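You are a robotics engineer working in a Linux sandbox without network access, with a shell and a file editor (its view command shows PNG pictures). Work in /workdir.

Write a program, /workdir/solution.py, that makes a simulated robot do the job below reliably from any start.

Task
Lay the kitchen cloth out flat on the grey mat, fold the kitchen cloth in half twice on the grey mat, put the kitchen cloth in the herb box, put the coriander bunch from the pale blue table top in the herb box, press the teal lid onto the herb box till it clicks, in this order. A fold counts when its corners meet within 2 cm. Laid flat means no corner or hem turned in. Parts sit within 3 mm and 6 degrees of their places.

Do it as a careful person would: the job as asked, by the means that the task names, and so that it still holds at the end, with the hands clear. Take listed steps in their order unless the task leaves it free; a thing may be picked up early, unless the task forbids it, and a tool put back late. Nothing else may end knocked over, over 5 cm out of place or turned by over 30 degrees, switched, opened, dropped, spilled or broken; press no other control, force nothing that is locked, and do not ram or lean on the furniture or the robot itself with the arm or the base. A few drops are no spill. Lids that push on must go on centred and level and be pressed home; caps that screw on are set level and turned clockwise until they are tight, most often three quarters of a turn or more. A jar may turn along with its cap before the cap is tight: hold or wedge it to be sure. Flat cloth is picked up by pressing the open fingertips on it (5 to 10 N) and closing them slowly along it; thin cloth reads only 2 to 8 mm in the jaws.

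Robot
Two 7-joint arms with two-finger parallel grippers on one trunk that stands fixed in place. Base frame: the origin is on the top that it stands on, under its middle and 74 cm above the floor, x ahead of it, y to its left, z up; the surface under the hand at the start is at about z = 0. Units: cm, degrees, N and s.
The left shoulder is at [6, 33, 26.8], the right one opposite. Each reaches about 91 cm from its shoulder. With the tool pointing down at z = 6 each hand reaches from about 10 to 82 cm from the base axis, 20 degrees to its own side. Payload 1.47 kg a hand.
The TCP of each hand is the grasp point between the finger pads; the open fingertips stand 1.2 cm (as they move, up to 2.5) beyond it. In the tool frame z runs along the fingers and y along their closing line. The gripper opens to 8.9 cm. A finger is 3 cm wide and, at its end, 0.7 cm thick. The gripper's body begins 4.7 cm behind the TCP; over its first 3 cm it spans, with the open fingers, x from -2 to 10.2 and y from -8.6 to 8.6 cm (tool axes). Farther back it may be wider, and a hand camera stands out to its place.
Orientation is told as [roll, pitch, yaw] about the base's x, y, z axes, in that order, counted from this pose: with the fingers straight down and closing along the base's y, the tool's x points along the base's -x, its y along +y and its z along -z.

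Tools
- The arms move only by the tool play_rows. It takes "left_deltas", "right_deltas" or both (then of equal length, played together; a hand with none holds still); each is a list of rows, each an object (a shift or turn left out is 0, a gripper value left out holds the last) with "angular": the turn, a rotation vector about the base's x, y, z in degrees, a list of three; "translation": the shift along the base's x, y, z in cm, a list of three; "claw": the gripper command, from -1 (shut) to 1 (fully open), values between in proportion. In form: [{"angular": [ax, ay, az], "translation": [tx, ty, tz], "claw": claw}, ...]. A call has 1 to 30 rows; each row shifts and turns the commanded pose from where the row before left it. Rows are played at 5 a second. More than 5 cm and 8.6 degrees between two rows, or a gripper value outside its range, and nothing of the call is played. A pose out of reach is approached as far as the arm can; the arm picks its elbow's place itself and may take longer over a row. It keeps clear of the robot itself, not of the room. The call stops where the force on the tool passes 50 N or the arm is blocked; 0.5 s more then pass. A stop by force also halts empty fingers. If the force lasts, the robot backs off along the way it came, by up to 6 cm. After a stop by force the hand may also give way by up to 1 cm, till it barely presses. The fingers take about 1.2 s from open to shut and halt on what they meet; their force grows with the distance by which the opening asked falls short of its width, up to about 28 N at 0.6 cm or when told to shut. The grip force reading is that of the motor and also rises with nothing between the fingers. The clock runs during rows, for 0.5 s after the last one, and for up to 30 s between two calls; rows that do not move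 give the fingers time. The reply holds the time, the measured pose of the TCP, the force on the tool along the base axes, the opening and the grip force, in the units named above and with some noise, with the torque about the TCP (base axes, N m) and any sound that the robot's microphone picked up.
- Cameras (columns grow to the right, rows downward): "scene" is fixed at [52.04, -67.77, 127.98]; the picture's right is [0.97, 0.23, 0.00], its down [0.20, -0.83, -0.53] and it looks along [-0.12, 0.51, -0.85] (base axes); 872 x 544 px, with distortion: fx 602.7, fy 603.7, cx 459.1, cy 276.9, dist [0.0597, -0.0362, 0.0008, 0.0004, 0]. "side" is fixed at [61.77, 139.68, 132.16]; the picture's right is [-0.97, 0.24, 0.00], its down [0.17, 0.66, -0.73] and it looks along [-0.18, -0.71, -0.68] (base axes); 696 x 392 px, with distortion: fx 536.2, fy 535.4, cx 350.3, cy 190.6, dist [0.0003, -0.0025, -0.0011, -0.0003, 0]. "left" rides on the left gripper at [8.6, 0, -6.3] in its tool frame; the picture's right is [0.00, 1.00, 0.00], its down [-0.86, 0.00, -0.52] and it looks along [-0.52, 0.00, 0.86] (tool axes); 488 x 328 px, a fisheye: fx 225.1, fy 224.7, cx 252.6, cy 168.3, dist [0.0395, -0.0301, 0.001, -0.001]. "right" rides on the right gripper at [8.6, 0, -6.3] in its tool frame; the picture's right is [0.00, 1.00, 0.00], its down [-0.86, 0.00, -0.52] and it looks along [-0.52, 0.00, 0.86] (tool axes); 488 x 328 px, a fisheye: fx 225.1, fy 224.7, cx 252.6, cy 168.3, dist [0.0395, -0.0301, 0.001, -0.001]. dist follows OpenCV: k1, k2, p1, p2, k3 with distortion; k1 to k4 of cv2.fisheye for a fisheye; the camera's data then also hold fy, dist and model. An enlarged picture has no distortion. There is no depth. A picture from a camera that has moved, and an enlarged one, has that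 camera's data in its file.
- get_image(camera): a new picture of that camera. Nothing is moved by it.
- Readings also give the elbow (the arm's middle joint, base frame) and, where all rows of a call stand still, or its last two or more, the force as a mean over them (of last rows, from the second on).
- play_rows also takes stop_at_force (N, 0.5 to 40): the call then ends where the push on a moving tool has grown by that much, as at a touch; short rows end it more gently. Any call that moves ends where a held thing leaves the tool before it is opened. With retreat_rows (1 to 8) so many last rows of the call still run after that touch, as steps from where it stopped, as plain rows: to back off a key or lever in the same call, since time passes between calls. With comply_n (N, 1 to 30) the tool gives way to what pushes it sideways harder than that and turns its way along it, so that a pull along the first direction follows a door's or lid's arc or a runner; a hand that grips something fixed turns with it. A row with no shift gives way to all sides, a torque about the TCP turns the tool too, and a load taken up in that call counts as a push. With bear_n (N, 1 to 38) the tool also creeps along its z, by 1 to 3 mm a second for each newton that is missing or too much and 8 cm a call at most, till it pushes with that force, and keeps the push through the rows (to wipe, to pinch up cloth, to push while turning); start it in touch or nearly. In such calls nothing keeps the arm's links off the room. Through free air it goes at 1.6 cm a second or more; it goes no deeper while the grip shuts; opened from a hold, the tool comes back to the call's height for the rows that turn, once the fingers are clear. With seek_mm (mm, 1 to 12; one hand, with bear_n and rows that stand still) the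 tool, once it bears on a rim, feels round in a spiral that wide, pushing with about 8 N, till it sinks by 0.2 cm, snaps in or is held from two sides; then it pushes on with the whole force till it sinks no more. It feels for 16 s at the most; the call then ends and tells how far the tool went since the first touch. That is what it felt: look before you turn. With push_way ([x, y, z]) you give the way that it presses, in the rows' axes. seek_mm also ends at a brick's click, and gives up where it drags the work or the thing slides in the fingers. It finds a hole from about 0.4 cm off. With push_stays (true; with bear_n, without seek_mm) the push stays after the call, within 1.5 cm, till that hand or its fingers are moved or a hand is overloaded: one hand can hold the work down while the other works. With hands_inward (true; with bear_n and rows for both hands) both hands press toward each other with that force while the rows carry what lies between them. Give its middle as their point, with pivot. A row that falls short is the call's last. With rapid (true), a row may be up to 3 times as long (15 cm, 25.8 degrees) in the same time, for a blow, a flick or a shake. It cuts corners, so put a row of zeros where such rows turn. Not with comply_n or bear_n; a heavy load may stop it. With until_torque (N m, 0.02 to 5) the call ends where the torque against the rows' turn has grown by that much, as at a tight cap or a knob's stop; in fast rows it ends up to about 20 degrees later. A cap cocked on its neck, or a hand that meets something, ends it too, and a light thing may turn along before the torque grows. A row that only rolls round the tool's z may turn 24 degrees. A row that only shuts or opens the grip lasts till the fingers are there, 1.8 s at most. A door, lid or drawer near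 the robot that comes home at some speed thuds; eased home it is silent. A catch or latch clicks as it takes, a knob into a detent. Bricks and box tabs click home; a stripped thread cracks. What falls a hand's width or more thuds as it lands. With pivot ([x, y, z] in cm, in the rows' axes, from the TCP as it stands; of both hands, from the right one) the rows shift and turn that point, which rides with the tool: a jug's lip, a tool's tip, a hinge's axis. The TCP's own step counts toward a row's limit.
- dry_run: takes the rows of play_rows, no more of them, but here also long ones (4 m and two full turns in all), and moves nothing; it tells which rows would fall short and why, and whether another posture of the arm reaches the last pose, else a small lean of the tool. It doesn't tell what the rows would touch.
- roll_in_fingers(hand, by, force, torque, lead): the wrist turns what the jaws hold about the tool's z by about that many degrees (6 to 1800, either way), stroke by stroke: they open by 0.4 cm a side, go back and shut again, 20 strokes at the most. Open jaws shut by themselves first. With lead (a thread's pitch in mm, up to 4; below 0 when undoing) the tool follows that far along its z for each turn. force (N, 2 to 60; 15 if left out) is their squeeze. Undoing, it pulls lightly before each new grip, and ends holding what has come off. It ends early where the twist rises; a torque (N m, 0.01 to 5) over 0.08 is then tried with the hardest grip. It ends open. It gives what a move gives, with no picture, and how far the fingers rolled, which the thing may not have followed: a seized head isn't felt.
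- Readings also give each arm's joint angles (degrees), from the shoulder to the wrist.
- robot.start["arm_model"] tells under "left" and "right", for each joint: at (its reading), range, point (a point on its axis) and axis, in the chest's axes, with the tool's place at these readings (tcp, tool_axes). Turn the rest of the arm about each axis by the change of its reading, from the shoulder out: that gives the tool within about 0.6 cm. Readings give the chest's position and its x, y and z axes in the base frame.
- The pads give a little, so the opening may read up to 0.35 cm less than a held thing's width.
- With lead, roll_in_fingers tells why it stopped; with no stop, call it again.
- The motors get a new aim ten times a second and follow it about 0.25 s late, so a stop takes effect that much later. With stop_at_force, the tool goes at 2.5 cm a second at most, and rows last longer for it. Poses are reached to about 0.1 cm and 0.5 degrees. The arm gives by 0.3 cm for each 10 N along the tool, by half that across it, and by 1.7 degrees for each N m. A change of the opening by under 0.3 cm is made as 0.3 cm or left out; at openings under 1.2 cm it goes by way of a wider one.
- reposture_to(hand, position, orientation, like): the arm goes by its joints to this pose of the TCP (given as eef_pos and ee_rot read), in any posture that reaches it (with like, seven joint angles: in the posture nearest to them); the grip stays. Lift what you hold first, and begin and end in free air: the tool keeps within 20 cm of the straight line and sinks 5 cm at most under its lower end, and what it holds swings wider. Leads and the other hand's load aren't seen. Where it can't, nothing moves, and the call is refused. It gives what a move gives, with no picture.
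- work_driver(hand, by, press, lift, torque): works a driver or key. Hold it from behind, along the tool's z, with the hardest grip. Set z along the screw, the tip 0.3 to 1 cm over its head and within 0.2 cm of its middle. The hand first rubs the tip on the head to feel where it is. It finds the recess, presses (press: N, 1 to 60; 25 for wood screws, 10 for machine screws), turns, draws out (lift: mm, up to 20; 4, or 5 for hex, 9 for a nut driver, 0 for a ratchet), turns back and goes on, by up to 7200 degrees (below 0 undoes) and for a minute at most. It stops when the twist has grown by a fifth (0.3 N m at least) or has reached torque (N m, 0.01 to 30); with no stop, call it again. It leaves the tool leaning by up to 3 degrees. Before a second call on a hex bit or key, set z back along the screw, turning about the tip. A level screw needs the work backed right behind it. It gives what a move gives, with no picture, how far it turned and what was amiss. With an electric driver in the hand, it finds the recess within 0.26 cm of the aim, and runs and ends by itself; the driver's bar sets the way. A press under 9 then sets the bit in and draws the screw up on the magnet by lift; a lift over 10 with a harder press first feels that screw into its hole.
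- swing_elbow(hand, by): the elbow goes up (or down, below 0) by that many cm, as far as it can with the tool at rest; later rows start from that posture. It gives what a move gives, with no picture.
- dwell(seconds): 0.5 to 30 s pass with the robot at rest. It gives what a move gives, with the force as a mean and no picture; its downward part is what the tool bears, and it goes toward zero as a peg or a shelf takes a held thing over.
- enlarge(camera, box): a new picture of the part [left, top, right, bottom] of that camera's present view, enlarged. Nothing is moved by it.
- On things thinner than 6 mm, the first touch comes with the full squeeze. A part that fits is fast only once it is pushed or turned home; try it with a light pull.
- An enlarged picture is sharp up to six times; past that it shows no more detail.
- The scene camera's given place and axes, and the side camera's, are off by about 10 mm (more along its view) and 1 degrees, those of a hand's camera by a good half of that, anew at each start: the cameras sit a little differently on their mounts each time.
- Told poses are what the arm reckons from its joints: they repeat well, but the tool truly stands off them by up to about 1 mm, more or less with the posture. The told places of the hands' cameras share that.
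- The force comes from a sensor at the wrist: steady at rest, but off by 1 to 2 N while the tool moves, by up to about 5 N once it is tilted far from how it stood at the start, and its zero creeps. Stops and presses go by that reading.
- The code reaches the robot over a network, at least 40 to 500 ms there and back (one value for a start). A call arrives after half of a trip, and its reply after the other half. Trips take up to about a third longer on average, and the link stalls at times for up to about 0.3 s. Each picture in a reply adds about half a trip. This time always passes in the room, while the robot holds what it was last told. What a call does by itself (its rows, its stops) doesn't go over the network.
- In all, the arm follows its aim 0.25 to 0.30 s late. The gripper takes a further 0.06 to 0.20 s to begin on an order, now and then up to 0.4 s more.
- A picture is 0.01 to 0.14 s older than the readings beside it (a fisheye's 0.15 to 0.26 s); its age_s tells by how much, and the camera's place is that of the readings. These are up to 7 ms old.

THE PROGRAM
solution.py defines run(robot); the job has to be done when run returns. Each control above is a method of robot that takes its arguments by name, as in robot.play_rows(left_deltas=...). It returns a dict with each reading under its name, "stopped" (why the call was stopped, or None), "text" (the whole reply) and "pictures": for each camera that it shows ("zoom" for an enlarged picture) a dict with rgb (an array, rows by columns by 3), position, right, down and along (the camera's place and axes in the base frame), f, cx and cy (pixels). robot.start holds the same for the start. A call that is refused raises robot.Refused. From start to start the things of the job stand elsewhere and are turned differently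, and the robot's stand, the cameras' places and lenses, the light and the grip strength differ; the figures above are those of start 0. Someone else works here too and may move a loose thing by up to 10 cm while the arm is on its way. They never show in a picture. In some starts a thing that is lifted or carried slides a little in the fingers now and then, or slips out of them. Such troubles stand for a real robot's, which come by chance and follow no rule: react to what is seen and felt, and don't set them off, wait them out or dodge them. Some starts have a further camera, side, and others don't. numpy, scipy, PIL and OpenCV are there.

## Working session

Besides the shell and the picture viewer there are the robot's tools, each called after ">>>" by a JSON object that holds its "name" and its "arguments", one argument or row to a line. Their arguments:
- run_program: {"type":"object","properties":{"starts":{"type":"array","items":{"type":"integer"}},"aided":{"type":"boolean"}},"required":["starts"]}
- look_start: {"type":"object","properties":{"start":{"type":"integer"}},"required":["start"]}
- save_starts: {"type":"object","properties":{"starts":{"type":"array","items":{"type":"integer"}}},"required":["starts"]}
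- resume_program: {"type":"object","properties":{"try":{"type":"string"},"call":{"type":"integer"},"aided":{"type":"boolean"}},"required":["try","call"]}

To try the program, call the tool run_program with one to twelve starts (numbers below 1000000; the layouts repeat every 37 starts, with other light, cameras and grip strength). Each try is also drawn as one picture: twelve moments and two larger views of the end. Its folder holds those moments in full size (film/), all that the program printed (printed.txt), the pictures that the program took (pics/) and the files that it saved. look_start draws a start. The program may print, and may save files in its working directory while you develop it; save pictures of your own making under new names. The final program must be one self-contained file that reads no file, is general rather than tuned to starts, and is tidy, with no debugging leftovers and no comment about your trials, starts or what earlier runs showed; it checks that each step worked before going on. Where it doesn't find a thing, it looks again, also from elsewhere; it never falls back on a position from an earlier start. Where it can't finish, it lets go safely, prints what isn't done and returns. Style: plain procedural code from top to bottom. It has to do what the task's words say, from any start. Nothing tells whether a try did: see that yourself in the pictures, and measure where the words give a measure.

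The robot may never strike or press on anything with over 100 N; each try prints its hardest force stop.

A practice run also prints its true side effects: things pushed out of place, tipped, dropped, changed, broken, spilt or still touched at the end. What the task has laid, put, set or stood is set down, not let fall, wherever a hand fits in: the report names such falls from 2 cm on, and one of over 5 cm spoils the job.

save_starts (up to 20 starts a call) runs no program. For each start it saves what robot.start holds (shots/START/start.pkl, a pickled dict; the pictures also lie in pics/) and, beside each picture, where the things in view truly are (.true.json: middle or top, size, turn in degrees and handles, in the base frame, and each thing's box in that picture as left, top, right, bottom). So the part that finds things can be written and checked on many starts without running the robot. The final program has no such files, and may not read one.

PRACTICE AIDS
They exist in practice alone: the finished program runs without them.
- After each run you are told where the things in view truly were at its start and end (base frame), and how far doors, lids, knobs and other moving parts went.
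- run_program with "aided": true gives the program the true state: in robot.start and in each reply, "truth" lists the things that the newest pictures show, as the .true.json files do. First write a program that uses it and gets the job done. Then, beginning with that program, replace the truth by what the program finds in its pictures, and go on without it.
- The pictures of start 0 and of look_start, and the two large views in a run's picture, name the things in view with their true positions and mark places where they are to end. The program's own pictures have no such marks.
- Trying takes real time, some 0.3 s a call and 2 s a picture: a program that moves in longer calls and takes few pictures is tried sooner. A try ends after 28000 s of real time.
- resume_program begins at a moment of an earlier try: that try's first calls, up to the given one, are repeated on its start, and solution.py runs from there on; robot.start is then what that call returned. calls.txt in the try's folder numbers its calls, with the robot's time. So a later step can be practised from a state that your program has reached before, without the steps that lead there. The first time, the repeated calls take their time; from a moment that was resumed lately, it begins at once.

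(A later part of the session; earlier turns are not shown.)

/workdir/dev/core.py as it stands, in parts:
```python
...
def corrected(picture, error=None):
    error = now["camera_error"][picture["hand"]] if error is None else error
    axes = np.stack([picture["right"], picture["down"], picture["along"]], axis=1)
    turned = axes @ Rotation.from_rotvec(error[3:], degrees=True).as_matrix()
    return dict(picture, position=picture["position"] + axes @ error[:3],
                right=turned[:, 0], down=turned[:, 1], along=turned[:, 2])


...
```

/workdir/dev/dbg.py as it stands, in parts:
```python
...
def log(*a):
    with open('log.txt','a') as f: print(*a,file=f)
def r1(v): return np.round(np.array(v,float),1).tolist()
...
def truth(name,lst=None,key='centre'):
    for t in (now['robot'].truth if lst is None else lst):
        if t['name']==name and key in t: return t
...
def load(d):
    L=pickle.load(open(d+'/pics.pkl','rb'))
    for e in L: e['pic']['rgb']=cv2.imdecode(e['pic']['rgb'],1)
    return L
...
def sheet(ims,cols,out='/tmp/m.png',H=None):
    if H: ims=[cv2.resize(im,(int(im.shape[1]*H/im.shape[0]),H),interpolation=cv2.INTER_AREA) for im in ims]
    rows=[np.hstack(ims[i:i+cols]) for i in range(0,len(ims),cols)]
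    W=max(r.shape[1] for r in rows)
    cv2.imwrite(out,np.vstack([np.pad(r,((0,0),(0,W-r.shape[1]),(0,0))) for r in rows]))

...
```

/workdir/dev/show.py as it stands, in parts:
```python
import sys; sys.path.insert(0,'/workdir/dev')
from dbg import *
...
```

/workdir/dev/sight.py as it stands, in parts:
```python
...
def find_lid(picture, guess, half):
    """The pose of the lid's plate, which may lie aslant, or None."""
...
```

>>> {"name": "run_program", "arguments": {
  "starts": [37,40,44,52,56,59,60,66,68,53,65,71],
  "aided": true
}}

```text
start 37: the program ran to its end; ended at 275 s after 146 calls; force stops 0; side effects: none; picture: runs/126_start37/film.png
truly, at the start (base frame, cm): kitchen cloth middle [22.4, 43.3, 2.2], its own corners [[18.7, 34.3, 0.1], [26.0, 35.6, 0.1], [20.4, 49.4, 0.1], [11.0, 45.9, 0.1]], 24% lying open; grey mat top [36.4, 8.0, 0.3], turned -90.0 degrees; herb box top [46.2, -27.1, 0.4], turned -82.0 degrees; coriander bunch middle [10.9, -16.0, 1.7], turned -116.0 degrees; herb box middle [46.2, -27.1, 3.5], turned -82.0 degrees; herb box lid middle [55.4, 43.7, 1.8], turned 127.0 degrees
truly, at the end (base frame, cm): kitchen cloth middle [22.4, 43.3, 2.2], its own corners [[18.7, 34.3, 0.1], [26.0, 35.6, 0.1], [20.4, 49.4, 0.1], [11.0, 45.9, 0.1]], 24% lying open; grey mat top [36.4, 8.0, 0.3], turned -90.0 degrees; herb box top [46.1, -27.0, 0.4], turned -82.0 degrees; coriander bunch middle [46.2, -28.2, 2.1], turned 101.0 degrees; herb box middle [46.1, -27.0, 3.5], turned -82.0 degrees; herb box lid middle [46.1, -27.0, 8.1], turned 98.0 degrees; rack post middle [40.4, -45.0, 10.1], turned -90.0 degrees; rack post middle [34.4, -45.0, 10.1], turned -90.0 degrees; rack post middle [28.4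, -45.0, 10.1], turned -90.0 degrees; rack post middle [22.4, -45.0, 10.1], turned -90.0 degrees; post holder middle [31.4, -45.0, 1.8], turned -90.0 degrees; yellow basket middle [33.4, -59.5, 3.1], turned 0.0 degrees
carry box [-2.8, 0.3] z 3.5 tilt 0 0.0 z5.5 bunch [-0.5, -0.4] z 5.3 tilt 30 0.0 carry bunch [-2.1, -0.3] z 5.3 tilt 30 0.0 bunch [-1.7, -0.2] z 5.3 tilt 30 0.0 z2.8 IN takel lid:None TROUBLE(a thing is no longer where it was seen) lid:None lid:None takel lid:None TROUBLE(a thing is no longer where it was seen) lid:None lid:None takel lid:None TROUBLE(a thing is no longer where it was seen) lid:None lid:None takel lid:None TROUBLE(a thing is no longer where it was seen) lid:None lid:None takel lid:None TROUBLE(a thing is no longer where it was seen) lid:None lid:None takel lid:None TROUBLE(a thing is no longer where it was seen) lid:None lid:None takel z4.5 taker z10.6 press True 8.1 t 274.4 calls 146

start 40: the program ran to its end; ended at 303 s after 135 calls; force stops 0; side effects: none; picture: runs/126_start40/film.png
truly, at the start (base frame, cm): kitchen cloth middle [32.7, 44.7, 2.1], its own corners [[30.0, 35.9, 0.7], [38.6, 39.2, 0.1], [35.4, 54.7, 0.4], [21.9, 41.5, 0.1]], 27% lying open; grey mat top [36.4, 8.0, 0.3], turned -90.0 degrees; herb box top [46.5, -26.5, 0.4], turned -89.0 degrees; coriander bunch middle [18.8, -23.2, 1.7], turned 83.0 degrees; herb box middle [46.5, -26.5, 3.5], turned -89.0 degrees; herb box lid middle [56.1, 41.4, 1.8], turned -89.0 degrees; rack post middle [40.4, -45.0, 10.1], turned -90.0 degrees
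truly, at the end (base frame, cm): kitchen cloth middle [32.7, 44.7, 2.1], its own corners [[30.0, 35.9, 0.7], [38.6, 39.2, 0.1], [35.4, 54.7, 0.4], [21.9, 41.5, 0.1]], 27% lying open; grey mat top [36.4, 8.0, 0.3], turned -90.0 degrees; herb box top [47.9, -25.9, 0.4], turned -89.0 degrees; coriander bunch middle [47.1, -23.4, 2.3], turned 89.0 degrees; herb box middle [47.9, -25.9, 3.5], turned -89.0 degrees; herb box lid middle [47.9, -25.9, 8.1], turned -89.0 degrees; rack post middle [40.4, -45.0, 10.1], turned -90.0 degrees; rack post middle [34.4, -45.0, 10.1], turned -90.0 degrees; rack post middle [28.4, -45.0, 10.1], turned -90.0 degrees; rack post middle [22.4, -45.0, 10.1], turned -90.0 degrees; post holder middle [31.4, -45.0, 1.8], turned -90.0 degrees; yellow basket middle [33.4, -59.5, 3.1], turned 0.0 degrees
carry bunch [0.4, -0.7] z 1.7 tilt 0 0.0 box [0.2, 2.9] z 3.5 tilt 0 0.0 z7.4 bunch [0.1, 0.3] z 5.2 tilt 44 0.0 carry bunch [-0.2, -2.2] z 5.2 tilt 44 0.0 bunch [-0.4, 2.4] z 5.2 tilt 44 0.0 bunch [3.1, -7.8] z 5.2 tilt 44 0.0 bunch [-0.1, -2.5] z 5.2 tilt 44 0.0 TROUBLE(a thing is no longer where it was seen) bunch [0.0, -0.0] z 5.2 tilt 44 0.0 carry bunch [-0.4, -2.5] z 5.2 tilt 44 0.0 bunch [-0.8, 2.3] z 5.2 tilt 44 0.0 bunch [3.2, -7.7] z 5.2 tilt 44 0.0 bunch [-0.1, -2.6] z 5.2 tilt 44 0.0 TROUBLE(a thing is no longer where it was seen) bunch [0.1, 0.1] z 5.2 tilt 44 0.0 carry bunch [-0.3, -2.6] z 5.2 tilt 44 0.0 bunch [-0.7, 2.5] z 5.2 tilt 44 0.0 bunch [3.4, -7.9] z 5.2 tilt 44 0.0 bunch [-0.1, -2.5] z 5.2 tilt 44 0.0 TROUBLE(a thing is no longer where it was seen) bunch [0.1, 0.0] z 5.2 tilt 44 0.0 carry bunch [-0.2, -2.6] z 5.2 tilt 44 0.0 bunch [0.5, -3.4] z 5.2 tilt 44 0.0 box:None z2.8 bunch [0.4, -0.3] z 2.3 tilt 36 0.0 IN takel z4.6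 box [0.1, -6.5] z 3.5 tilt 0 0.0 box [0.1, -1.1] z 3.5 tilt 0 0.0 taker z10.7 press True 8.1 t 302.0 calls 135

start 44: the program ran to its end; ended at 212 s after 138 calls; force stops 1, the hardest at 50 N; side effects: none; picture: runs/126_start44/film.png
truly, at the start (base frame, cm): kitchen cloth middle [26.1, 52.9, 2.0], its own corners [[21.8, 42.9, 0.1], [29.7, 44.0, 0.1], [29.2, 59.6, 0.3], [19.7, 53.5, 0.1]], 25% lying open; grey mat top [36.4, 18.0, 0.3], turned -90.0 degrees; herb box top [50.6, -16.9, 0.4], turned -103.0 degrees; coriander bunch middle [11.2, -21.9, 1.7], turned -9.0 degrees; herb box middle [50.6, -16.9, 3.5], turned -103.0 degrees; herb box lid middle [52.8, 49.7, 1.8], turned -168.0 degrees; rack post middle [40.4, -35.0, 10.1], turned -90.0 degrees; rack post middle [34.4, -35.0, 10.1], turned -90.0 degrees
truly, at the end (base frame, cm): kitchen cloth middle [26.1, 52.9, 2.0], its own corners [[21.8, 42.9, 0.1], [29.7, 44.0, 0.1], [29.2, 59.6, 0.3], [19.7, 53.5, 0.1]], 25% lying open; grey mat top [36.4, 18.0, 0.3], turned -90.0 degrees; herb box top [50.6, -16.9, 0.4], turned -103.0 degrees; coriander bunch middle [50.2, -17.7, 2.1], turned 77.0 degrees; herb box middle [50.6, -16.9, 3.5], turned -103.0 degrees; herb box lid middle [52.8, 49.7, 1.8], turned -168.0 degrees; rack post middle [34.4, -35.0, 10.1], turned -90.0 degrees; rack post middle [40.4, -35.0, 10.1], turned -90.0 degrees; rack post middle [28.4, -35.0, 10.1], turned -90.0 degrees; rack post middle [22.4, -35.0, 10.1], turned -90.0 degrees; post holder middle [31.4, -35.0, 1.8], turned -90.0 degrees; yellow basket middle [33.4, -49.5, 3.1], turned 0.0 degrees
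carry bunch [-0.0, 0.6] z 1.7 tilt 0 0.0 TROUBLE(a thing is not in the fingers) carry bunch [-0.0, 0.5] z 1.7 tilt 0 0.0 TROUBLE(a thing is not in the fingers) carry box [-0.3, -1.6] z 3.5 tilt 0 0.0 z6.3 IN TROUBLE(the arms are in each other's way) lid:None lid:None TROUBLE(the arms are in each other's way) lid:None lid:None TROUBLE(the arms are in each other's way) lid:None lid:None TROUBLE(the arms are in each other's way) lid:None lid:None TROUBLE(the arms are in each other's way) lid:None lid:None TROUBLE(the arms are in each other's way) lid:None lid:None TROUBLE(the arms are in each other's way) lid:None lid:None TROUBLE(the arms are in each other's way) lid:None lid:None TROUBLE(the arms are in each other's way) EXC Trouble('the lid does not click on the box') t 211.9 calls 138

start 52: the program ran to its end; ended at 223 s after 112 calls; force stops 0; side effects: coriander bunch was let fall 3 cm into its place; picture: runs/126_start52/film.png
truly, at the start (base frame, cm): kitchen cloth middle [26.5, 73.0, 2.0], its own corners [[24.8, 63.5, 0.1], [32.1, 67.5, 0.1], [25.7, 79.1, 2.8], [14.5, 72.5, 0.1]], 27% lying open; grey mat top [36.4, 38.0, 0.3], turned -90.0 degrees; herb box top [47.8, 2.5, 0.4], turned 92.0 degrees; coriander bunch middle [18.7, 14.0, 1.7], turned 65.0 degrees; herb box middle [47.8, 2.5, 3.5], turned 92.0 degrees; herb box lid middle [56.7, 67.4, 1.8], turned 150.0 degrees; rack post middle [40.4, -15.0, 10.1], turned -90.0 degrees; rack post middle [34.4, -15.0, 10.1], turned -90.0 degrees; rack post middle [28.4, -15.0, 10.1], turned -90.0 degrees; rack post middle [22.4, -15.0, 10.1], turned -90.0 degrees; post holder middle [31.4, -15.0, 1.8], turned -90.0 degrees
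truly, at the end (base frame, cm): kitchen cloth middle [26.5, 73.0, 2.0], its own corners [[24.8, 63.5, 0.1], [32.1, 67.5, 0.1], [25.7, 79.1, 2.8], [14.5, 72.5, 0.1]], 27% lying open; grey mat top [36.4, 38.0, 0.3], turned -90.0 degrees; herb box top [47.8, 2.5, 0.4], turned 92.0 degrees; coriander bunch middle [47.6, 8.2, 5.4], turned 92.0 degrees; herb box middle [47.8, 2.5, 3.5], turned 92.0 degrees; herb box lid middle [56.7, 67.4, 1.8], turned 150.0 degrees; rack post middle [40.4, -15.0, 10.1], turned -90.0 degrees; rack post middle [34.4, -15.0, 10.1], turned -90.0 degrees; rack post middle [28.4, -15.0, 10.1], turned -90.0 degrees; post holder middle [31.4, -15.0, 1.8], turned -90.0 degrees; rack post middle [22.4, -15.0, 10.1], turned -90.0 degrees; yellow basket middle [33.4, -29.5, 3.1], turned 0.0 degrees
carry box [-0.3, 6.1] z 3.5 tilt 0 0.0 z8.8 bunch [-0.3, 1.0] z 5.4 tilt 31 0.0 carry bunch [2.2, -6.7] z 5.4 tilt 31 0.0 bunch [-2.5, 3.1] z 5.4 tilt 31 0.0 bunch [2.5, -7.1] z 5.4 tilt 31 0.0 bunch [-0.8, -2.0] z 5.4 tilt 31 0.0 TROUBLE(a thing is no longer where it was seen) bunch [-0.4, 0.8] z 5.4 tilt 31 0.0 carry bunch [2.0, -6.7] z 5.4 tilt 31 0.0 bunch [-0.8, -2.3] z 5.4 tilt 31 0.0 bunch [0.6, -0.4] z 5.4 tilt 31 0.0 bunch [-1.8, -1.6] z 5.4 tilt 31 0.0 TROUBLE(a thing is no longer where it was seen) bunch [-0.3, 0.8] z 5.4 tilt 31 0.0 carry bunch [2.2, -6.7] z 5.4 tilt 31 0.0 bunch [-0.8, -2.3] z 5.4 tilt 31 0.0 bunch [0.9, -0.5] z 5.4 tilt 31 0.0 bunch [1.6, -6.4] z 5.4 tilt 31 0.0 TROUBLE(a thing is no longer where it was seen) bunch [-0.3, 0.8] z 5.4 tilt 31 0.0 carry bunch [2.1, -6.7] z 5.4 tilt 31 0.0 bunch [-0.8, -2.2] z 5.4 tilt 31 0.0 bunch [0.7, -0.5] z 5.4 tilt 31 0.0 bunch [1.5, -6.4] z 5.4 tilt 31 0.0 TROUBLE(a thing is no longer where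 it was seen) bunch [-0.3, 0.8] z 5.4 tilt 31 0.0 carry bunch [2.2, -6.6] z 5.4 tilt 31 0.0 bunch [-0.7, -2.2] z 5.4 tilt 31 0.0 bunch [1.2, -6.6] z 5.4 tilt 31 0.0 bunch [0.0, 0.3] z 5.4 tilt 31 0.0 TROUBLE(a thing is no longer where it was seen) bunch [-0.4, 0.8] z 5.4 tilt 31 0.0 carry bunch [2.2, -6.6] z 5.4 tilt 31 0.0 bunch [-0.8, -2.3] z 5.4 tilt 31 0.0 bunch [0.5, -0.5] z 5.4 tilt 31 0.0 bunch [-2.0, -1.4] z 5.4 tilt 31 0.0 TROUBLE(a thing is no longer where it was seen) EXC Trouble('the coriander does not come to lie in the box') t 223.2 calls 112

start 56: the program ran to its end; ended at 244 s after 112 calls; force stops 0; side effects: none; picture: runs/126_start56/film.png
truly, at the start (base frame, cm): kitchen cloth middle [29.2, 33.0, 2.1], its own corners [[23.4, 24.8, 0.1], [32.8, 23.0, 0.1], [30.0, 40.4, 0.1], [19.6, 43.3, 1.2]], 30% lying open; grey mat top [36.4, -2.0, 0.3], turned -90.0 degrees; herb box top [43.3, -36.5, 0.4], turned -83.0 degrees; coriander bunch middle [16.4, -20.6, 1.7], turned 89.0 degrees; herb box middle [43.3, -36.5, 3.5], turned -83.0 degrees; herb box lid middle [54.3, 32.2, 1.8], turned -179.0 degrees; rack post middle [40.4, -55.0, 10.1], turned -90.0 degrees; rack post middle [34.4, -55.0, 10.1], turned -90.0 degrees; rack post middle [28.4, -55.0, 10.1], turned -90.0 degrees; rack post middle [22.4, -55.0, 10.1], turned -90.0 degrees
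truly, at the end (base frame, cm): kitchen cloth middle [29.2, 33.0, 2.1], its own corners [[23.4, 24.8, 0.1], [32.8, 23.0, 0.1], [30.0, 40.4, 0.1], [19.6, 43.3, 1.2]], 30% lying open; grey mat top [36.4, -2.0, 0.3], turned -90.0 degrees; herb box top [43.3, -36.5, 0.4], turned -83.0 degrees; coriander bunch middle [42.8, -30.9, 5.4], turned 105.0 degrees; herb box middle [43.3, -36.5, 3.5], turned -83.0 degrees; herb box lid middle [54.3, 32.2, 1.8], turned -179.0 degrees; rack post middle [40.4, -55.0, 10.1], turned -90.0 degrees; rack post middle [34.4, -55.0, 10.1], turned -90.0 degrees; rack post middle [28.4, -55.0, 10.1], turned -90.0 degrees; post holder middle [31.4, -55.0, 1.8], turned -90.0 degrees; rack post middle [22.4, -55.0, 10.1], turned -90.0 degrees
carry bunch [0.2, -0.8] z 1.7 tilt 0 0.0 box [-0.6, 4.8] z 3.5 tilt 0 0.0 z7.6 bunch [-0.2, 0.5] z 5.4 tilt 31 0.0 carry bunch [3.8, -6.3] z 5.4 tilt 31 0.0 bunch [0.1, -3.0] z 5.4 tilt 31 0.0 bunch [-1.0, 2.3] z 5.4 tilt 31 0.0 bunch [-1.4, -4.1] z 5.4 tilt 31 0.0 TROUBLE(a thing is no longer where it was seen) bunch [-0.2, 0.2] z 5.4 tilt 31 0.0 carry bunch [3.8, -6.3] z 5.4 tilt 31 0.0 bunch [-2.8, 2.1] z 5.4 tilt 31 0.0 bunch [-0.7, -3.5] z 5.4 tilt 31 0.0 bunch [-1.8, 1.8] z 5.4 tilt 31 0.0 TROUBLE(a thing is no longer where it was seen) bunch [-0.1, 0.3] z 5.4 tilt 31 0.0 carry bunch [3.7, -6.3] z 5.4 tilt 31 0.0 bunch [-2.8, 2.2] z 5.4 tilt 31 0.0 bunch [-0.7, -3.5] z 5.4 tilt 31 0.0 bunch [-1.8, 1.7] z 5.4 tilt 31 0.0 TROUBLE(a thing is no longer where it was seen) bunch [-0.2, 0.3] z 5.4 tilt 31 0.0 carry bunch [3.7, -6.4] z 5.4 tilt 31 0.0 bunch [0.2, -3.1] z 5.4 tilt 31 0.0 bunch [-1.0, 2.4] z 5.4 tilt 31 0.0 bunch [4.1, -6.6] z 5.4 tilt 31 0.0 TROUBLE(a thing is no longer where it was seen) bunch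 [-0.2, 0.2] z 5.4 tilt 31 0.0 carry bunch [3.7, -6.4] z 5.4 tilt 31 0.0 bunch [0.1, -3.0] z 5.4 tilt 31 0.0 bunch [-0.9, 2.4] z 5.4 tilt 31 0.0 bunch [-1.4, -4.1] z 5.4 tilt 31 0.0 TROUBLE(a thing is no longer where it was seen) bunch [-0.1, 0.3] z 5.4 tilt 31 0.0 carry bunch [3.8, -6.2] z 5.4 tilt 31 0.0 bunch [0.1, -3.1] z 5.4 tilt 31 0.0 bunch [-1.0, 2.4] z 5.4 tilt 31 0.0 bunch [-1.4, -4.1] z 5.4 tilt 31 0.0 TROUBLE(a thing is no longer where it was seen) EXC Trouble('the coriander does not come to lie in the box') t 243.4 calls 112

start 59: the program ran to its end; ended at 124 s after 65 calls; force stops 0; side effects: none; picture: runs/126_start59/film.png
truly, at the start (base frame, cm): kitchen cloth middle [30.1, 73.2, 1.9], its own corners [[26.3, 65.3, 1.0], [37.3, 66.5, 0.4], [33.5, 79.4, 0.9], [20.9, 69.6, 0.1]], 26% lying open; grey mat top [36.4, 38.0, 0.3], turned -90.0 degrees; herb box top [43.3, 5.2, 0.4], turned 1.0 degrees; coriander bunch middle [14.3, 5.6, 1.7], turned -146.0 degrees; herb box middle [43.3, 5.2, 3.5], turned 1.0 degrees; herb box lid middle [58.8, 69.9, 1.8], turned -128.0 degrees; rack post middle [40.4, -15.0, 10.1], turned -90.0 degrees; rack post middle [34.4, -15.0, 10.1], turned -90.0 degrees; rack post middle [28.4, -15.0, 10.1], turned -90.0 degrees; rack post middle [22.4, -15.0, 10.1], turned -90.0 degrees; post holder middle [31.4, -15.0, 1.8], turned -90.0 degrees; yellow basket middle [33.4, -29.5, 3.1], turned 0.0 degrees
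truly, at the end (base frame, cm): kitchen cloth middle [30.1, 73.2, 1.9], its own corners [[26.3, 65.3, 1.0], [37.3, 66.5, 0.4], [33.5, 79.4, 0.9], [20.9, 69.6, 0.1]], 26% lying open; grey mat top [36.4, 38.0, 0.3], turned -90.0 degrees; herb box top [43.4, 5.4, 0.4], turned 1.0 degrees; coriander bunch middle [43.4, 5.5, 2.1], turned -179.0 degrees; herb box middle [43.4, 5.4, 3.5], turned 1.0 degrees; herb box lid middle [43.4, 5.4, 8.1], turned -179.0 degrees; rack post middle [34.4, -15.0, 10.1], turned -90.0 degrees; rack post middle [40.4, -15.0, 10.1], turned -90.0 degrees; rack post middle [28.4, -15.0, 10.1], turned -90.0 degrees; rack post middle [22.4, -15.0, 10.1], turned -90.0 degrees; post holder middle [31.4, -15.0, 1.8], turned -90.0 degrees; yellow basket middle [33.4, -29.5, 3.1], turned 0.0 degrees
carry box:None z2.8 IN box [5.8, 0.1] z 3.5 tilt 0 0.0 box [0.3, 0.3] z 3.5 tilt 0 0.0 takel z10.6 press True 8.1 t 123.5 calls 65

start 60: the program ran to its end; ended at 215 s after 130 calls; force stops 0; side effects: coriander bunch was let fall 3 cm into its place; picture: runs/126_start60/film.png
truly, at the start (base frame, cm): kitchen cloth middle [22.6, 53.2, 1.9], its own corners [[17.1, 44.5, 0.1], [24.9, 44.2, 0.1], [27.3, 60.6, 0.1], [13.5, 55.5, 0.1]], 27% lying open; grey mat top [36.4, 18.0, 0.3], turned -90.0 degrees; herb box top [37.6, -17.7, 0.4], turned 87.0 degrees; coriander bunch middle [12.3, -20.4, 1.7], turned 3.0 degrees; herb box middle [37.6, -17.7, 3.5], turned 87.0 degrees; herb box lid middle [57.1, 51.3, 1.8], turned -32.0 degrees
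truly, at the end (base frame, cm): kitchen cloth middle [22.6, 53.2, 1.9], its own corners [[17.1, 44.5, 0.1], [24.9, 44.2, 0.1], [27.3, 60.6, 0.1], [13.5, 55.5, 0.1]], 27% lying open; grey mat top [36.4, 18.0, 0.3], turned -90.0 degrees; herb box top [39.0, -17.5, 0.4], turned 87.0 degrees; coriander bunch middle [39.1, -13.7, 5.0], turned 87.0 degrees; herb box middle [39.0, -17.5, 3.5], turned 87.0 degrees; herb box lid middle [57.1, 51.3, 1.8], turned -32.0 degrees; rack post middle [40.4, -35.0, 10.1], turned -90.0 degrees; rack post middle [34.4, -35.0, 10.1], turned -90.0 degrees; rack post middle [28.4, -35.0, 10.1], turned -90.0 degrees; post holder middle [31.4, -35.0, 1.8], turned -90.0 degrees; rack post middle [22.4, -35.0, 10.1], turned -90.0 degrees; yellow basket middle [33.4, -49.5, 3.1], turned 0.0 degrees
carry bunch [-0.7, 0.4] z 1.7 tilt 0 0.0 TROUBLE(a thing is not in the fingers) carry bunch [-0.7, 0.3] z 1.7 tilt 0 0.0 TROUBLE(a thing is not in the fingers) carry bunch [-0.8, 0.1] z 1.7 tilt 0 0.0 box [0.1, 4.3] z 3.5 tilt 0 0.0 z7.7 bunch [-0.4, 0.6] z 5.4 tilt 39 0.0 carry bunch [0.8, -2.8] z 5.4 tilt 39 0.0 bunch [-2.7, -0.9] z 5.4 tilt 39 0.0 bunch [1.7, -2.1] z 5.4 tilt 39 0.0 bunch [0.4, -2.4] z 5.4 tilt 39 0.0 TROUBLE(a thing is no longer where it was seen) bunch [-0.4, 0.4] z 5.4 tilt 39 0.0 carry bunch [0.7, -2.4] z 5.4 tilt 39 0.0 bunch [-2.2, -1.1] z 5.4 tilt 39 0.0 bunch [0.9, -1.9] z 5.4 tilt 39 0.0 bunch [-0.1, -1.9] z 5.4 tilt 39 0.0 box [-0.0, 2.9] z 3.5 tilt 0 0.0 z3.5 bunch [-0.4, 0.5] z 5.2 tilt 43 0.0 carry bunch [0.5, -2.2] z 5.2 tilt 43 0.0 bunch [-0.1, -1.3] z 5.2 tilt 43 0.0 box [0.0, 2.1] z 3.5 tilt 0 0.0 z2.8 bunch [-0.4, 0.4] z 5.0 tilt 40 0.0 carry bunch [0.7, -1.8] z 5.0 tilt 40 0.0 bunch [-0.2, -1.4] z 5.0 tilt 40 0.0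 box [0.0, 3.2] z 3.5 tilt 0 0.0 z8.7 EXC Trouble('the coriander does not come to lie in the box') t 214.6 calls 130

start 66: the program ran to its end; ended at 218 s after 117 calls; force stops 0; side effects: none; picture: runs/126_start66/film.png
truly, at the start (base frame, cm): kitchen cloth middle [24.8, 36.9, 2.1], its own corners [[21.7, 27.5, 0.1], [29.7, 29.6, 0.1], [24.4, 45.4, 0.1], [12.2, 42.6, 0.8]], 27% lying open; grey mat top [36.4, -2.0, 0.3], turned -90.0 degrees; herb box top [43.3, -35.8, 0.4], turned 74.0 degrees; coriander bunch middle [20.9, -31.5, 1.7], turned 118.0 degrees; herb box middle [43.3, -35.8, 3.5], turned 74.0 degrees; herb box lid middle [57.2, 28.5, 1.8], turned 149.0 degrees
truly, at the end (base frame, cm): kitchen cloth middle [24.8, 36.9, 2.1], its own corners [[21.7, 27.5, 0.1], [29.7, 29.6, 0.1], [24.4, 45.4, 0.1], [12.2, 42.6, 0.8]], 27% lying open; grey mat top [36.4, -2.0, 0.3], turned -90.0 degrees; herb box top [43.4, -35.7, 0.4], turned 74.0 degrees; coriander bunch middle [44.3, -36.0, 2.1], turned 72.0 degrees; herb box middle [43.4, -35.7, 3.5], turned 74.0 degrees; herb box lid middle [43.4, -35.7, 8.1], turned -106.0 degrees; rack post middle [34.4, -55.0, 10.1], turned -90.0 degrees; rack post middle [40.4, -55.0, 10.1], turned -90.0 degrees; rack post middle [28.4, -55.0, 10.1], turned -90.0 degrees; rack post middle [22.4, -55.0, 10.1], turned -90.0 degrees; post holder middle [31.4, -55.0, 1.8], turned -90.0 degrees; yellow basket middle [33.4, -69.5, 3.1], turned 0.0 degrees
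bunch [-0.1, 0.6] z 1.7 tilt 0 0.0 carry box:None z5.0 IN takel z4.2 taker lid:None TROUBLE(a thing is no longer where it was seen) taker lid:None TROUBLE(a thing is no longer where it was seen) taker z11.1 press False z5.2 taker z10.5 press True 8.1 t 218.3 calls 117

start 68: the program ran to its end; ended at 210 s after 110 calls; force stops 0; side effects: none; picture: runs/126_start68/film.png
truly, at the start (base frame, cm): kitchen cloth middle [28.5, 41.1, 2.3], its own corners [[28.0, 31.1, 0.4], [33.7, 35.1, 0.1], [27.9, 48.1, 2.2], [17.0, 41.9, 0.1]], 23% lying open; grey mat top [36.4, 8.0, 0.3], turned -90.0 degrees; herb box top [45.5, -27.2, 0.4], turned -159.0 degrees; coriander bunch middle [4.8, -18.7, 1.7], turned 43.0 degrees; herb box middle [45.5, -27.2, 3.5], turned -159.0 degrees; herb box lid middle [59.9, 39.3, 1.8], turned 122.0 degrees
truly, at the end (base frame, cm): kitchen cloth middle [28.5, 41.1, 2.3], its own corners [[28.0, 31.1, 0.4], [33.7, 35.1, 0.1], [27.9, 48.1, 2.2], [17.0, 41.9, 0.1]], 23% lying open; grey mat top [36.4, 8.0, 0.3], turned -90.0 degrees; herb box top [46.1, -27.3, 0.4], turned -159.0 degrees; coriander bunch middle [46.6, -26.5, 2.1], turned 21.0 degrees; herb box middle [46.1, -27.3, 3.5], turned -159.0 degrees; herb box lid middle [46.1, -27.3, 8.1], turned 21.0 degrees; rack post middle [40.4, -45.0, 10.1], turned -90.0 degrees; rack post middle [34.4, -45.0, 10.1], turned -90.0 degrees; rack post middle [28.4, -45.0, 10.1], turned -90.0 degrees; rack post middle [22.4, -45.0, 10.1], turned -90.0 degrees; post holder middle [31.4, -45.0, 1.8], turned -90.0 degrees; yellow basket middle [33.4, -59.5, 3.1], turned 0.0 degrees
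carry bunch [-0.7, -0.2] z 1.7 tilt 0 0.0 z6.2 IN takel lid:None TROUBLE(a thing is no longer where it was seen) lid:None lid:None takel lid:None TROUBLE(a thing is no longer where it was seen) lid:None lid:None takel lid:None TROUBLE(a thing is no longer where it was seen) lid:None lid:None takel lid:None TROUBLE(a thing is no longer where it was seen) lid:None lid:None takel z4.4 taker z10.9 press True 8.1 t 209.1 calls 110

start 53: the program ran to its end; ended at 190 s after 115 calls; force stops 0; side effects: none; picture: runs/126_start53/film.png
truly, at the start (base frame, cm): kitchen cloth middle [23.9, 46.5, 2.0], its own corners [[23.9, 36.9, 0.3], [31.3, 41.9, 0.1], [23.3, 55.9, 0.1], [15.0, 42.9, 0.1]], 25% lying open; grey mat top [31.4, 13.0, 0.3], turned -90.0 degrees; herb box top [39.2, -21.9, 0.4], turned -77.0 degrees; coriander bunch middle [13.1, -15.1, 1.7], turned 88.0 degrees; herb box middle [39.2, -21.9, 3.5], turned -77.0 degrees; herb box lid middle [53.2, 44.6, 1.8], turned 29.0 degrees
truly, at the end (base frame, cm): kitchen cloth middle [23.9, 46.5, 2.0], its own corners [[23.9, 36.9, 0.3], [31.3, 41.9, 0.1], [23.3, 55.9, 0.1], [15.0, 42.9, 0.1]], 25% lying open; grey mat top [31.4, 13.0, 0.3], turned -90.0 degrees; herb box top [39.2, -21.9, 0.4], turned -77.0 degrees; coriander bunch middle [39.0, -21.2, 2.1], turned 106.0 degrees; herb box middle [39.2, -21.9, 3.5], turned -77.0 degrees; herb box lid middle [53.2, 44.6, 1.8], turned 29.0 degrees; rack post middle [35.4, -40.0, 10.1], turned -90.0 degrees; rack post middle [29.4, -40.0, 10.1], turned -90.0 degrees; rack post middle [23.4, -40.0, 10.1], turned -90.0 degrees; rack post middle [17.4, -40.0, 10.1], turned -90.0 degrees; post holder middle [26.4, -40.0, 1.8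], turned -90.0 degrees; yellow basket middle [28.4, -54.5, 3.1], turned 0.0 degrees
carry box [-0.3, 1.0] z 3.5 tilt 0 0.0 z3.8 IN TROUBLE(the arms are in each other's way) lid:None lid:None TROUBLE(the arms are in each other's way) lid:None lid:None TROUBLE(the arms are in each other's way) lid:None lid:None TROUBLE(the arms are in each other's way) lid:None lid:None TROUBLE(the arms are in each other's way) lid:None lid:None TROUBLE(the arms are in each other's way) lid:None lid:None TROUBLE(the arms are in each other's way) lid:None lid:None TROUBLE(the arms are in each other's way) lid:None lid:None TROUBLE(the arms are in each other's way) EXC Trouble('the lid does not click on the box') t 189.8 calls 115

start 65: the program ran to its end; ended at 199 s after 115 calls; force stops 0; side effects: none; picture: runs/126_start65/film.png
truly, at the start (base frame, cm): kitchen cloth middle [28.6, 59.2, 1.9], its own corners [[24.2, 50.6, 1.0], [31.8, 51.8, 0.1], [31.6, 67.6, 0.3], [18.4, 69.4, 1.4]], 25% lying open; grey mat top [36.4, 28.0, 0.3], turned -90.0 degrees; herb box top [46.8, -7.1, 0.4], turned -160.0 degrees; coriander bunch middle [25.7, -8.5, 1.7], turned 117.0 degrees; herb box middle [46.8, -7.1, 3.5], turned -160.0 degrees; herb box lid middle [56.0, 64.6, 1.8], turned 32.0 degrees; rack post middle [40.4, -25.0, 10.1], turned -90.0 degrees; rack post middle [34.4, -25.0, 10.1], turned -90.0 degrees; rack post middle [28.4, -25.0, 10.1], turned -90.0 degrees; rack post middle [22.4, -25.0, 10.1], turned -90.0 degrees
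truly, at the end (base frame, cm): kitchen cloth middle [28.6, 59.2, 1.9], its own corners [[24.2, 50.6, 1.0], [31.8, 51.8, 0.1], [31.6, 67.6, 0.3], [18.4, 69.4, 1.4]], 25% lying open; grey mat top [36.4, 28.0, 0.3], turned -90.0 degrees; herb box top [46.9, -7.1, 0.4], turned -160.0 degrees; coriander bunch middle [48.4, -6.4, 2.1], turned 19.0 degrees; herb box middle [46.9, -7.1, 3.5], turned -160.0 degrees; herb box lid middle [56.0, 64.6, 1.8], turned 32.0 degrees; rack post middle [34.4, -25.0, 10.1], turned -90.0 degrees; rack post middle [40.4, -25.0, 10.1], turned -90.0 degrees; rack post middle [28.4, -25.0, 10.1], turned -90.0 degrees; rack post middle [22.4, -25.0, 10.1], turned -90.0 degrees; post holder middle [31.4, -25.0, 1.8], turned -90.0 degrees; yellow basket middle [33.4, -39.5, 3.1], turned 0.0 degrees
carry box [1.5, 0.7] z 3.5 tilt 0 0.0 z2.8 IN TROUBLE(the arms are in each other's way) lid:None lid:None TROUBLE(the arms are in each other's way) lid:None lid:None TROUBLE(the arms are in each other's way) lid:None lid:None TROUBLE(the arms are in each other's way) lid:None lid:None TROUBLE(the arms are in each other's way) lid:None lid:None TROUBLE(the arms are in each other's way) lid:None lid:None TROUBLE(the arms are in each other's way) lid:None lid:None TROUBLE(the arms are in each other's way) lid:None lid:None TROUBLE(the arms are in each other's way) EXC Trouble('the lid does not click on the box') t 198.6 calls 115

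start 71: the program ran to its end; ended at 246 s after 159 calls; force stops 0; side effects: none; picture: runs/126_start71/film.png
truly, at the start (base frame, cm): kitchen cloth middle [31.7, 42.9, 1.8], its own corners [[27.9, 33.4, 1.2], [36.2, 35.4, 0.1], [33.2, 51.3, 0.3], [19.2, 49.1, 2.3]], 28% lying open; grey mat top [36.4, 8.0, 0.3], turned -90.0 degrees; herb box top [43.9, -22.8, 0.4], turned -4.0 degrees; coriander bunch middle [19.2, -28.7, 1.7], turned -45.0 degrees; herb box middle [43.9, -22.8, 3.5], turned -4.0 degrees; herb box lid middle [55.7, 41.2, 1.8], turned 158.0 degrees
truly, at the end (base frame, cm): kitchen cloth middle [31.7, 42.9, 1.8], its own corners [[27.9, 33.4, 1.2], [36.2, 35.4, 0.1], [33.2, 51.3, 0.3], [19.2, 49.1, 2.3]], 28% lying open; grey mat top [36.4, 8.0, 0.3], turned -90.0 degrees; herb box top [44.3, -22.9, 0.4], turned -4.0 degrees; coriander bunch middle [46.8, -23.3, 2.1], turned -9.0 degrees; herb box middle [44.3, -22.9, 3.5], turned -4.0 degrees; herb box lid middle [55.7, 41.2, 1.8], turned 158.0 degrees; rack post middle [34.4, -45.0, 10.1], turned -90.0 degrees; rack post middle [40.4, -45.0, 10.1], turned -90.0 degrees; rack post middle [28.4, -45.0, 10.1], turned -90.0 degrees; rack post middle [22.4, -45.0, 10.1], turned -90.0 degrees; post holder middle [31.4, -45.0, 1.8], turned -90.0 degrees; yellow basket middle [33.4, -59.5, 3.1], turned 0.0 degrees
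bunch [0.1, 0.6] z 1.7 tilt 0 0.0 carry bunch [0.4, 0.7] z 1.7 tilt 0 0.0 box [3.8, -0.0] z 3.5 tilt 0 0.0 z8.6 bunch [0.5, 0.7] z 5.0 tilt 27 0.0 carry bunch [-1.7, 1.1] z 5.0 tilt 27 0.0 bunch [-0.7, -0.2] z 5.0 tilt 27 0.0 bunch [-1.4, 1.3] z 5.0 tilt 27 0.0 bunch [-0.7, -0.1] z 5.0 tilt 27 0.0 TROUBLE(a thing is no longer where it was seen) bunch [0.3, 0.6] z 5.0 tilt 27 0.0 carry bunch [-1.7, 1.2] z 5.0 tilt 27 0.0 bunch [-0.6, -0.4] z 5.0 tilt 27 0.0 bunch [-1.4, 1.2] z 5.0 tilt 27 0.0 bunch [-0.8, -0.1] z 5.0 tilt 27 0.0 TROUBLE(a thing is no longer where it was seen) bunch [0.4, 0.6] z 5.0 tilt 27 0.0 carry bunch [-1.4, 0.9] z 5.0 tilt 27 0.0 bunch [-1.1, 0.4] z 5.0 tilt 27 0.0 box [1.6, 0.1] z 3.5 tilt 0 0.0 z2.7 IN TROUBLE(the arms are in each other's way) lid:None lid:None TROUBLE(the arms are in each other's way) lid:None lid:None TROUBLE(the arms are in each other's way) lid:None lid:None TROUBLE(the arms are in each other's way) lid:None lid:None TROUBLE(the arms are in each other's way) lid:None lid:None TROUBLE(the arms are in each other's way) lid:None lid:None TROUBLE(the arms are in each other's way) lid:None lid:None TROUBLE(the arms are in each other's way) lid:None lid:None TROUBLE(the arms are in each other's way) EXC Trouble('the lid does not click on the box') t 246.2 calls 159
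```

```bash
cd /workdir; sed -n '/NOTE carry/,/NOTE IN/p' runs/126_start44/log.txt | grep -v "cloth \[\|^FIND" | cut -c1-170 | head -60; python3 dev/show.py 126 lid 6 200 37,66 ; python3 - <<'E'
import sys; sys.path.insert(0,'/workdir/dev')
from dbg import *
ims=[]
for s,ns in ((37,None),(66,None),(68,None),(40,None),(59,None),(52,None)):
    t=open(f'/workdir/runs/126_start{s}/log.txt').read().split('\n'); n=0; want=[]
    for l in t:
        if l[:1].isdigit(): n=int(l.split()[0])
        if l.startswith('NOTE box [') or l.startswith('NOTE lid:None'): want.append(n)
    want=want[:1]+want[-1:]
    for e in load(f'/workdir/runs/126_start{s}'):
        if e['n'] in want:
            im=np.ascontiguousarray(e['pic']['rgb'][:,:,::-1]); cv2.putText(im,f"{s} {e['n']}",(3,14),0,.5,(0,255,255),1); ims.append(im)
sheet(ims,4,H=300)
E
```

```text
NOTE carry
== bunch
23 play_rows w86 t52.1 
     l n8 [36.0, 53.9, 33.0] [0, 0, -180] F[-0.2, 0.3, 0.0] w8.87 g0.1 q[-38, -22, 2, 122, 1, 80, -36] e55.9
     r n8 [13.9, -15.8, 12.6] [33, -11, 171] F[-0.6, 1.4, 0.2] w8.87 g0.2 q[13, -24, 52, 151, 14, 81, 55] e54.9
24 get_image w88 right bunch
NOTE bunch [-0.0, 0.6] z 1.7 tilt 0 0.0
25 play_rows w90 t53.3 
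     r n2 [13.0, -17.5, 9.3] [31, -13, 176] F[-0.6, 0.7, -0.3] w7.47 g0.1 q[16, -24, 52, 157, 15, 74, 50] e54.91
26 play_rows w92 t56.3 stop_at_force=6
     r n2 [11.4, -20.5, 4.4] [32, -13, 176] F[-0.6, 1.3, -0.1] w7.47 g0.1 q[16, -19, 56, 165, 17, 62, 52] e55.5
27 play_rows w96 t58.4 
     r n1 [11.6, -20.1, 5.2] [32, -13, 176] F[-1.5, 1.6, 4.5] w0.0 g22.3 q[16, -20, 55, 164, 17, 64, 52] e55.41
     STOP stopped in row 1 (right hand): the force on the tool passed its limit at 50 N (the readings are from after the stop); the commanded pose is now the me
     stops so far: 1, the hardest at 50 N
NOTE TROUBLE(a thing is not in the fingers)
28 play_rows w98 t60.2 
     r n6 [11.6, -20.1, 18.9] [32, -13, 176] F[-0.6, 1.1, -0.1] w0.0 g22.4 q[24, -43, 38, 153, 14, 97, 44] e50.99
     stops so far: 1, the hardest at 50 N
29 play_rows w100 t62.0 
     l n6 [36.0, 54.0, 33.0] [0, 0, -180] F[-0.1, 0.2, 0.0] w8.87 g0.1 q[-38, -22, 2, 122, 1, 80, -36] e55.9
     r n6 [24.5, -19.4, 29.7] [0, 15, -180] F[-0.1, -1.0, -0.5] w8.87 g0.0 q[22, -66, 14, 154, 6, 78, 29] e43.39
     stops so far: 1, the hardest at 50 N
30 get_image w102 right bunch
31 play_rows w105 t63.8 
     l n5 [36.1, 53.9, 33.0] [0, 0, -180] F[0.0, 0.2, 0.0] w8.87 g0.2 q[-38, -22, 2, 122, 1, 80, -36] e56.0
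     r n5 [44.2, -17.0, 29.7] [0, 15, -180] F[0.1, -0.6, -0.2] w8.87 g0.2 q[11, -24, 12, 132, -1, 57, 24] e55.69
     stops so far: 1, the hardest at 50 N
32 get_image w106 right bunch
NOTE carry
== bunch
33 play_rows w113 t67.2 
     l n8 [35.9, 54.0, 33.0] [0, 0, -180] F[-0.2, 0.3, 0.0] w8.87 g0.0 q[-38, -22, 2, 122, 1, 80, -36] e55.9
     r n8 [15.1, -17.3, 12.4] [31, -22, -177] F[-0.8, 1.6, 0.1] w8.87 g0.1 q[24, -17, 37, 151, 7, 81, 43] e56.09
     stops so far: 1, the hardest at 50 N
34 get_image w116 right bunch
NOTE bunch [-0.0, 0.5] z 1.7 tilt 0 0.0
35 play_rows w117 t68.3 
     r n2 [13.4, -18.7, 9.0] [27, -24, -169] F[-0.6, 1.2, 0.3] w7.47 g0.1 q[26, -17, 37, 158, 9, 73, 37] e56.01
     stops so far: 1, the hardest at 50 N
36 play_rows w120 t71.3 stop_at_force=6
     r n2 [11.8, -21.7, 4.3] [27, -24, -169] F[-0.5, 1.4, 0.3] w7.47 g0.0 q[27, -14, 39, 166, 9, 61, 38] e56.19
     stops so far: 1, the hardest at 50 N
37 play_rows w123 t73.4 
     r n1 [11.8, -21.6, 4.4] [27, -24, -169] F[-2.1, 4.1, 3.4] w3.6 g25.5 q[27, -14, 39, 166, 10, 61, 38] e56.18
     stops so far: 1, the hardest at 50 N
38 play_rows w125 t74.4 
     r n2 [12.9, -19.8, 7.4] [28, -24, -169] F[-0.5, 1.6, 0.0] w0.56 g1.6 q[27, -17, 38, 161, 9, 69, 37] e56.1
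     STOP stopped in row 2 (right hand): the held thing left the tool; the commanded pose is now the measured one
     stops so far: 1, the hardest at 50 N
39 play_rows w126 t75.2 
     r n1 [12.9, -19.7, 7.5] [28, -24, -169] F[-0.5, 1.2, 0.0] w0.0 g22.9 q[27, -16, 38, 160, 9, 70, 37] e56.1
     stops so far: 1, the hardest at 50 N
40 play_rows w130 t78.6 
     r n13 [50.8, -17.0, 17.0] [0, 0, -103] F[0.0, 0.1, -0.2] w0.0 g22.8 q[14, 5, 6, 121, -1, 54, -57] e55.58
     stops so far: 1, the hardest at 50 N
NOTE TROUBLE(a thing is not in the fingers)
41 play_rows w132 t79.3 
     r n1 [50.6, -17.0, 19.0] [0, 0, -103] F[0.1, -0.2, -0.3] w0.0 g22.0 q[14, 3, 6, 120, 0, 57, -57] e55.8
     stops so far: 1, the hardest at 50 N
```

View /tmp/m.png

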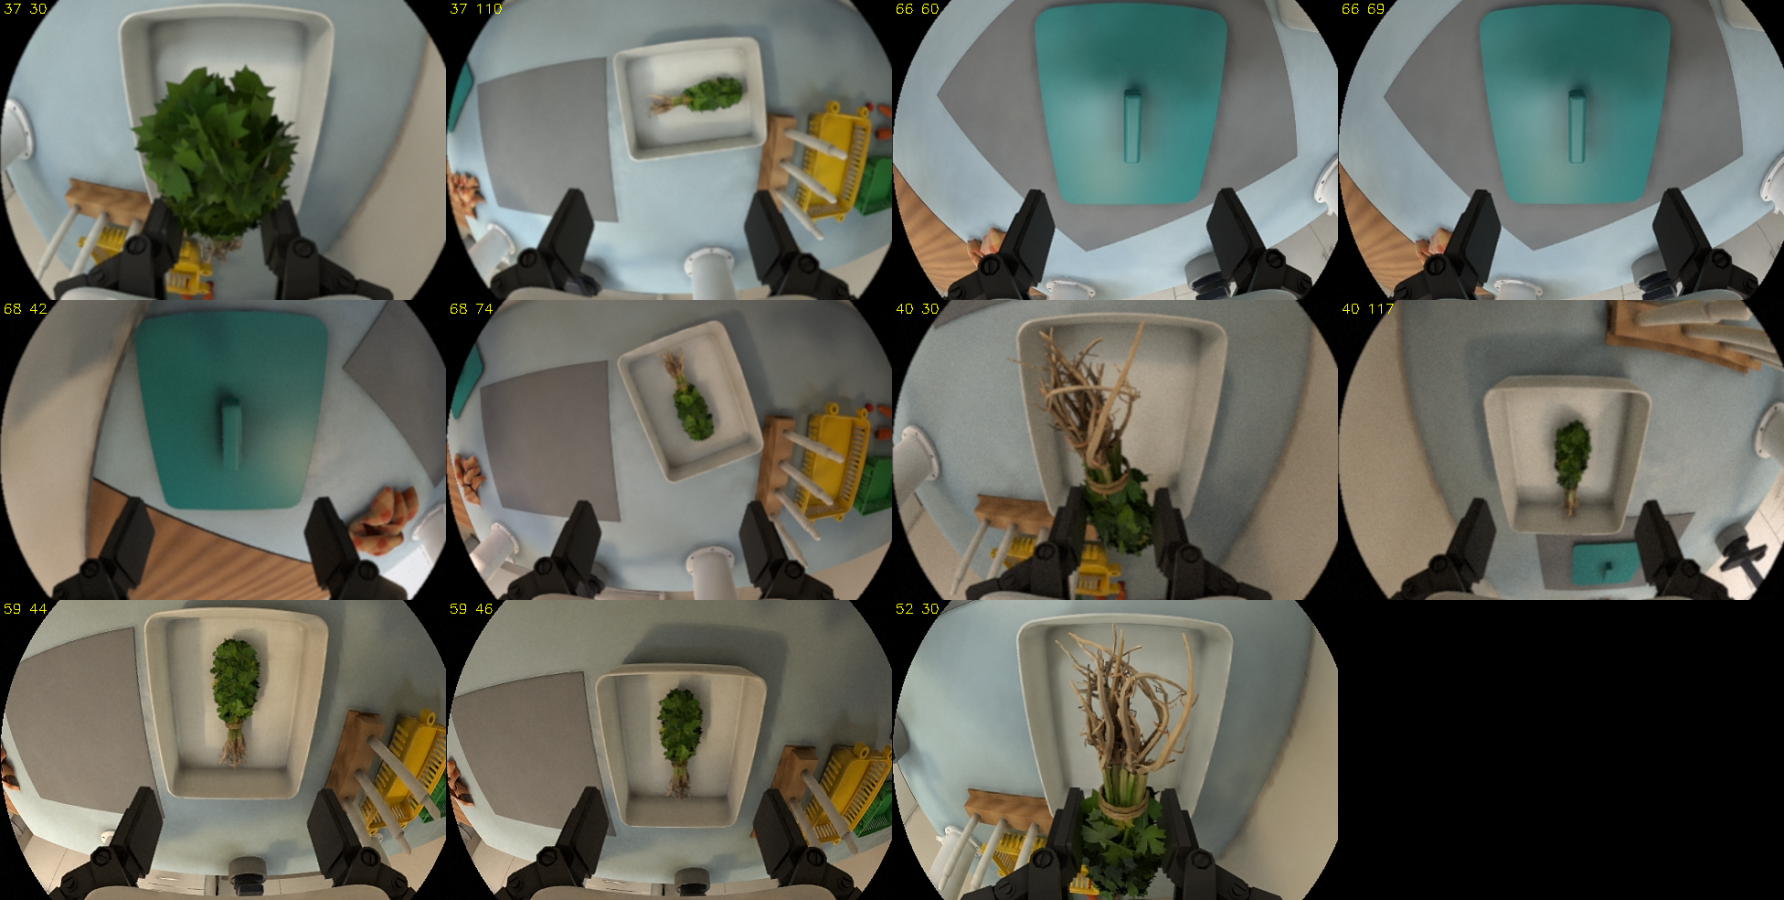

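```bash
cd /workdir/dev; python3 - <<'E'
import glob,pickle,numpy as np,os
seen=set()
for d in sorted(glob.glob('/workdir/runs/*_start*')):
    if not os.path.exists(d+'/pics.pkl') or int(d.split('/')[-1][:3])<60: continue
    try: L=pickle.load(open(d+'/pics.pkl','rb'))
    except Exception: continue
    last={}
    for e in L:
        for t in e['truth'] or []:
            if 'centre' in t and t['name'] in('herb box','herb box lid','coriander bunch'):
                c=np.array(t['centre'][:2]); k=t['name']
                if k in last and 1.5<np.linalg.norm(c-last[k])<11.5 and (d.split('start')[-1],k) not in seen:
                    seen.add((d.split('start')[-1],k)); print(d[-11:],k,e['n'],e['tag'],np.round(c-last[k],1))
                last[k]=c
E
python3 - <<'E'
import sys; sys.path.insert(0,'/workdir/dev')
from dbg import *
import sight
from sight import *
ims=[]
for s,n in ((66,60),(68,42)):
    e=[e for e in load(f'/workdir/runs/126_start{s}') if e['n']==n][0]
    p=corrected(dict(e['pic'],hand=e['camera']),e['err'][e['camera']]); t=truth('herb box lid',e['truth'])
    o=sight.optimize.least_squares
    def ls(*a,**k):
        r=o(*a,**k); print(r1(a[1]),'->',r1(r.x),np.median(np.abs(r.fun))); return r
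    sight.optimize.least_squares=ls
    print(t['centre'],t['yaw'],find_lid(p,np.array(t['centre'][:2]),11)); sight.optimize.least_squares=o
E
```

```text
/095_start0 herb box 113 tri [10.2 -2.1]
095_start15 coriander bunch 73 tri [-0.6 -1.5]
/095_start9 coriander bunch 79 tri [-1.2 -3.1]
097_start52 herb box lid 40 near [3.  4.5]
097_start60 herb box lid 40 near [-5.7  1.2]
126_start37 coriander bunch 36 bunch [-2.7  0.4]
126_start40 coriander bunch 36 bunch [-0.1  3.3]
126_start44 coriander bunch 59 bunch [-1.  -1.4]
126_start52 coriander bunch 36 bunch [-0.2  5.4]
126_start56 coriander bunch 36 bunch [-0.2  4.8]
126_start60 coriander bunch 61 bunch [0.2 4.5]
126_start71 coriander bunch 36 bunch [3.7 0.9]
[36.6, -1.9, 1.1, 149.0, 0.0, 0.0] -> [36.7, -1.9, 1.2, 149.0, -0.5, -0.3] 0.018457285535698115
[36.7, -1.9, 1.2, 149.0, -0.5, -0.3] -> [36.7, -1.9, 1.2, 149.0, -0.5, -0.3] 0.017161028232248528
[36.5, -1.9, 2.1] 149.0 {'centre': array([36.74251387, -1.86667269]), 'z': np.float64(1.192506877276279), 'angle': np.float64(149.0439216945162), 'lean': array([-0.52440487, -0.34752027])}
[60.0, 39.2, 1.1, 122.0, 0.0, 0.0] -> [62.4, 42.7, 11.8, 120.4, -54.6, -34.2] 0.19367341305774877
[62.4, 42.7, 11.8, 120.4, -54.6, -34.2] -> [61.8, 43.0, 12.5, 118.7, -54.8, -34.3] 0.06492632235379517
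[59.9, 39.3, 1.8] 122.0 None
```

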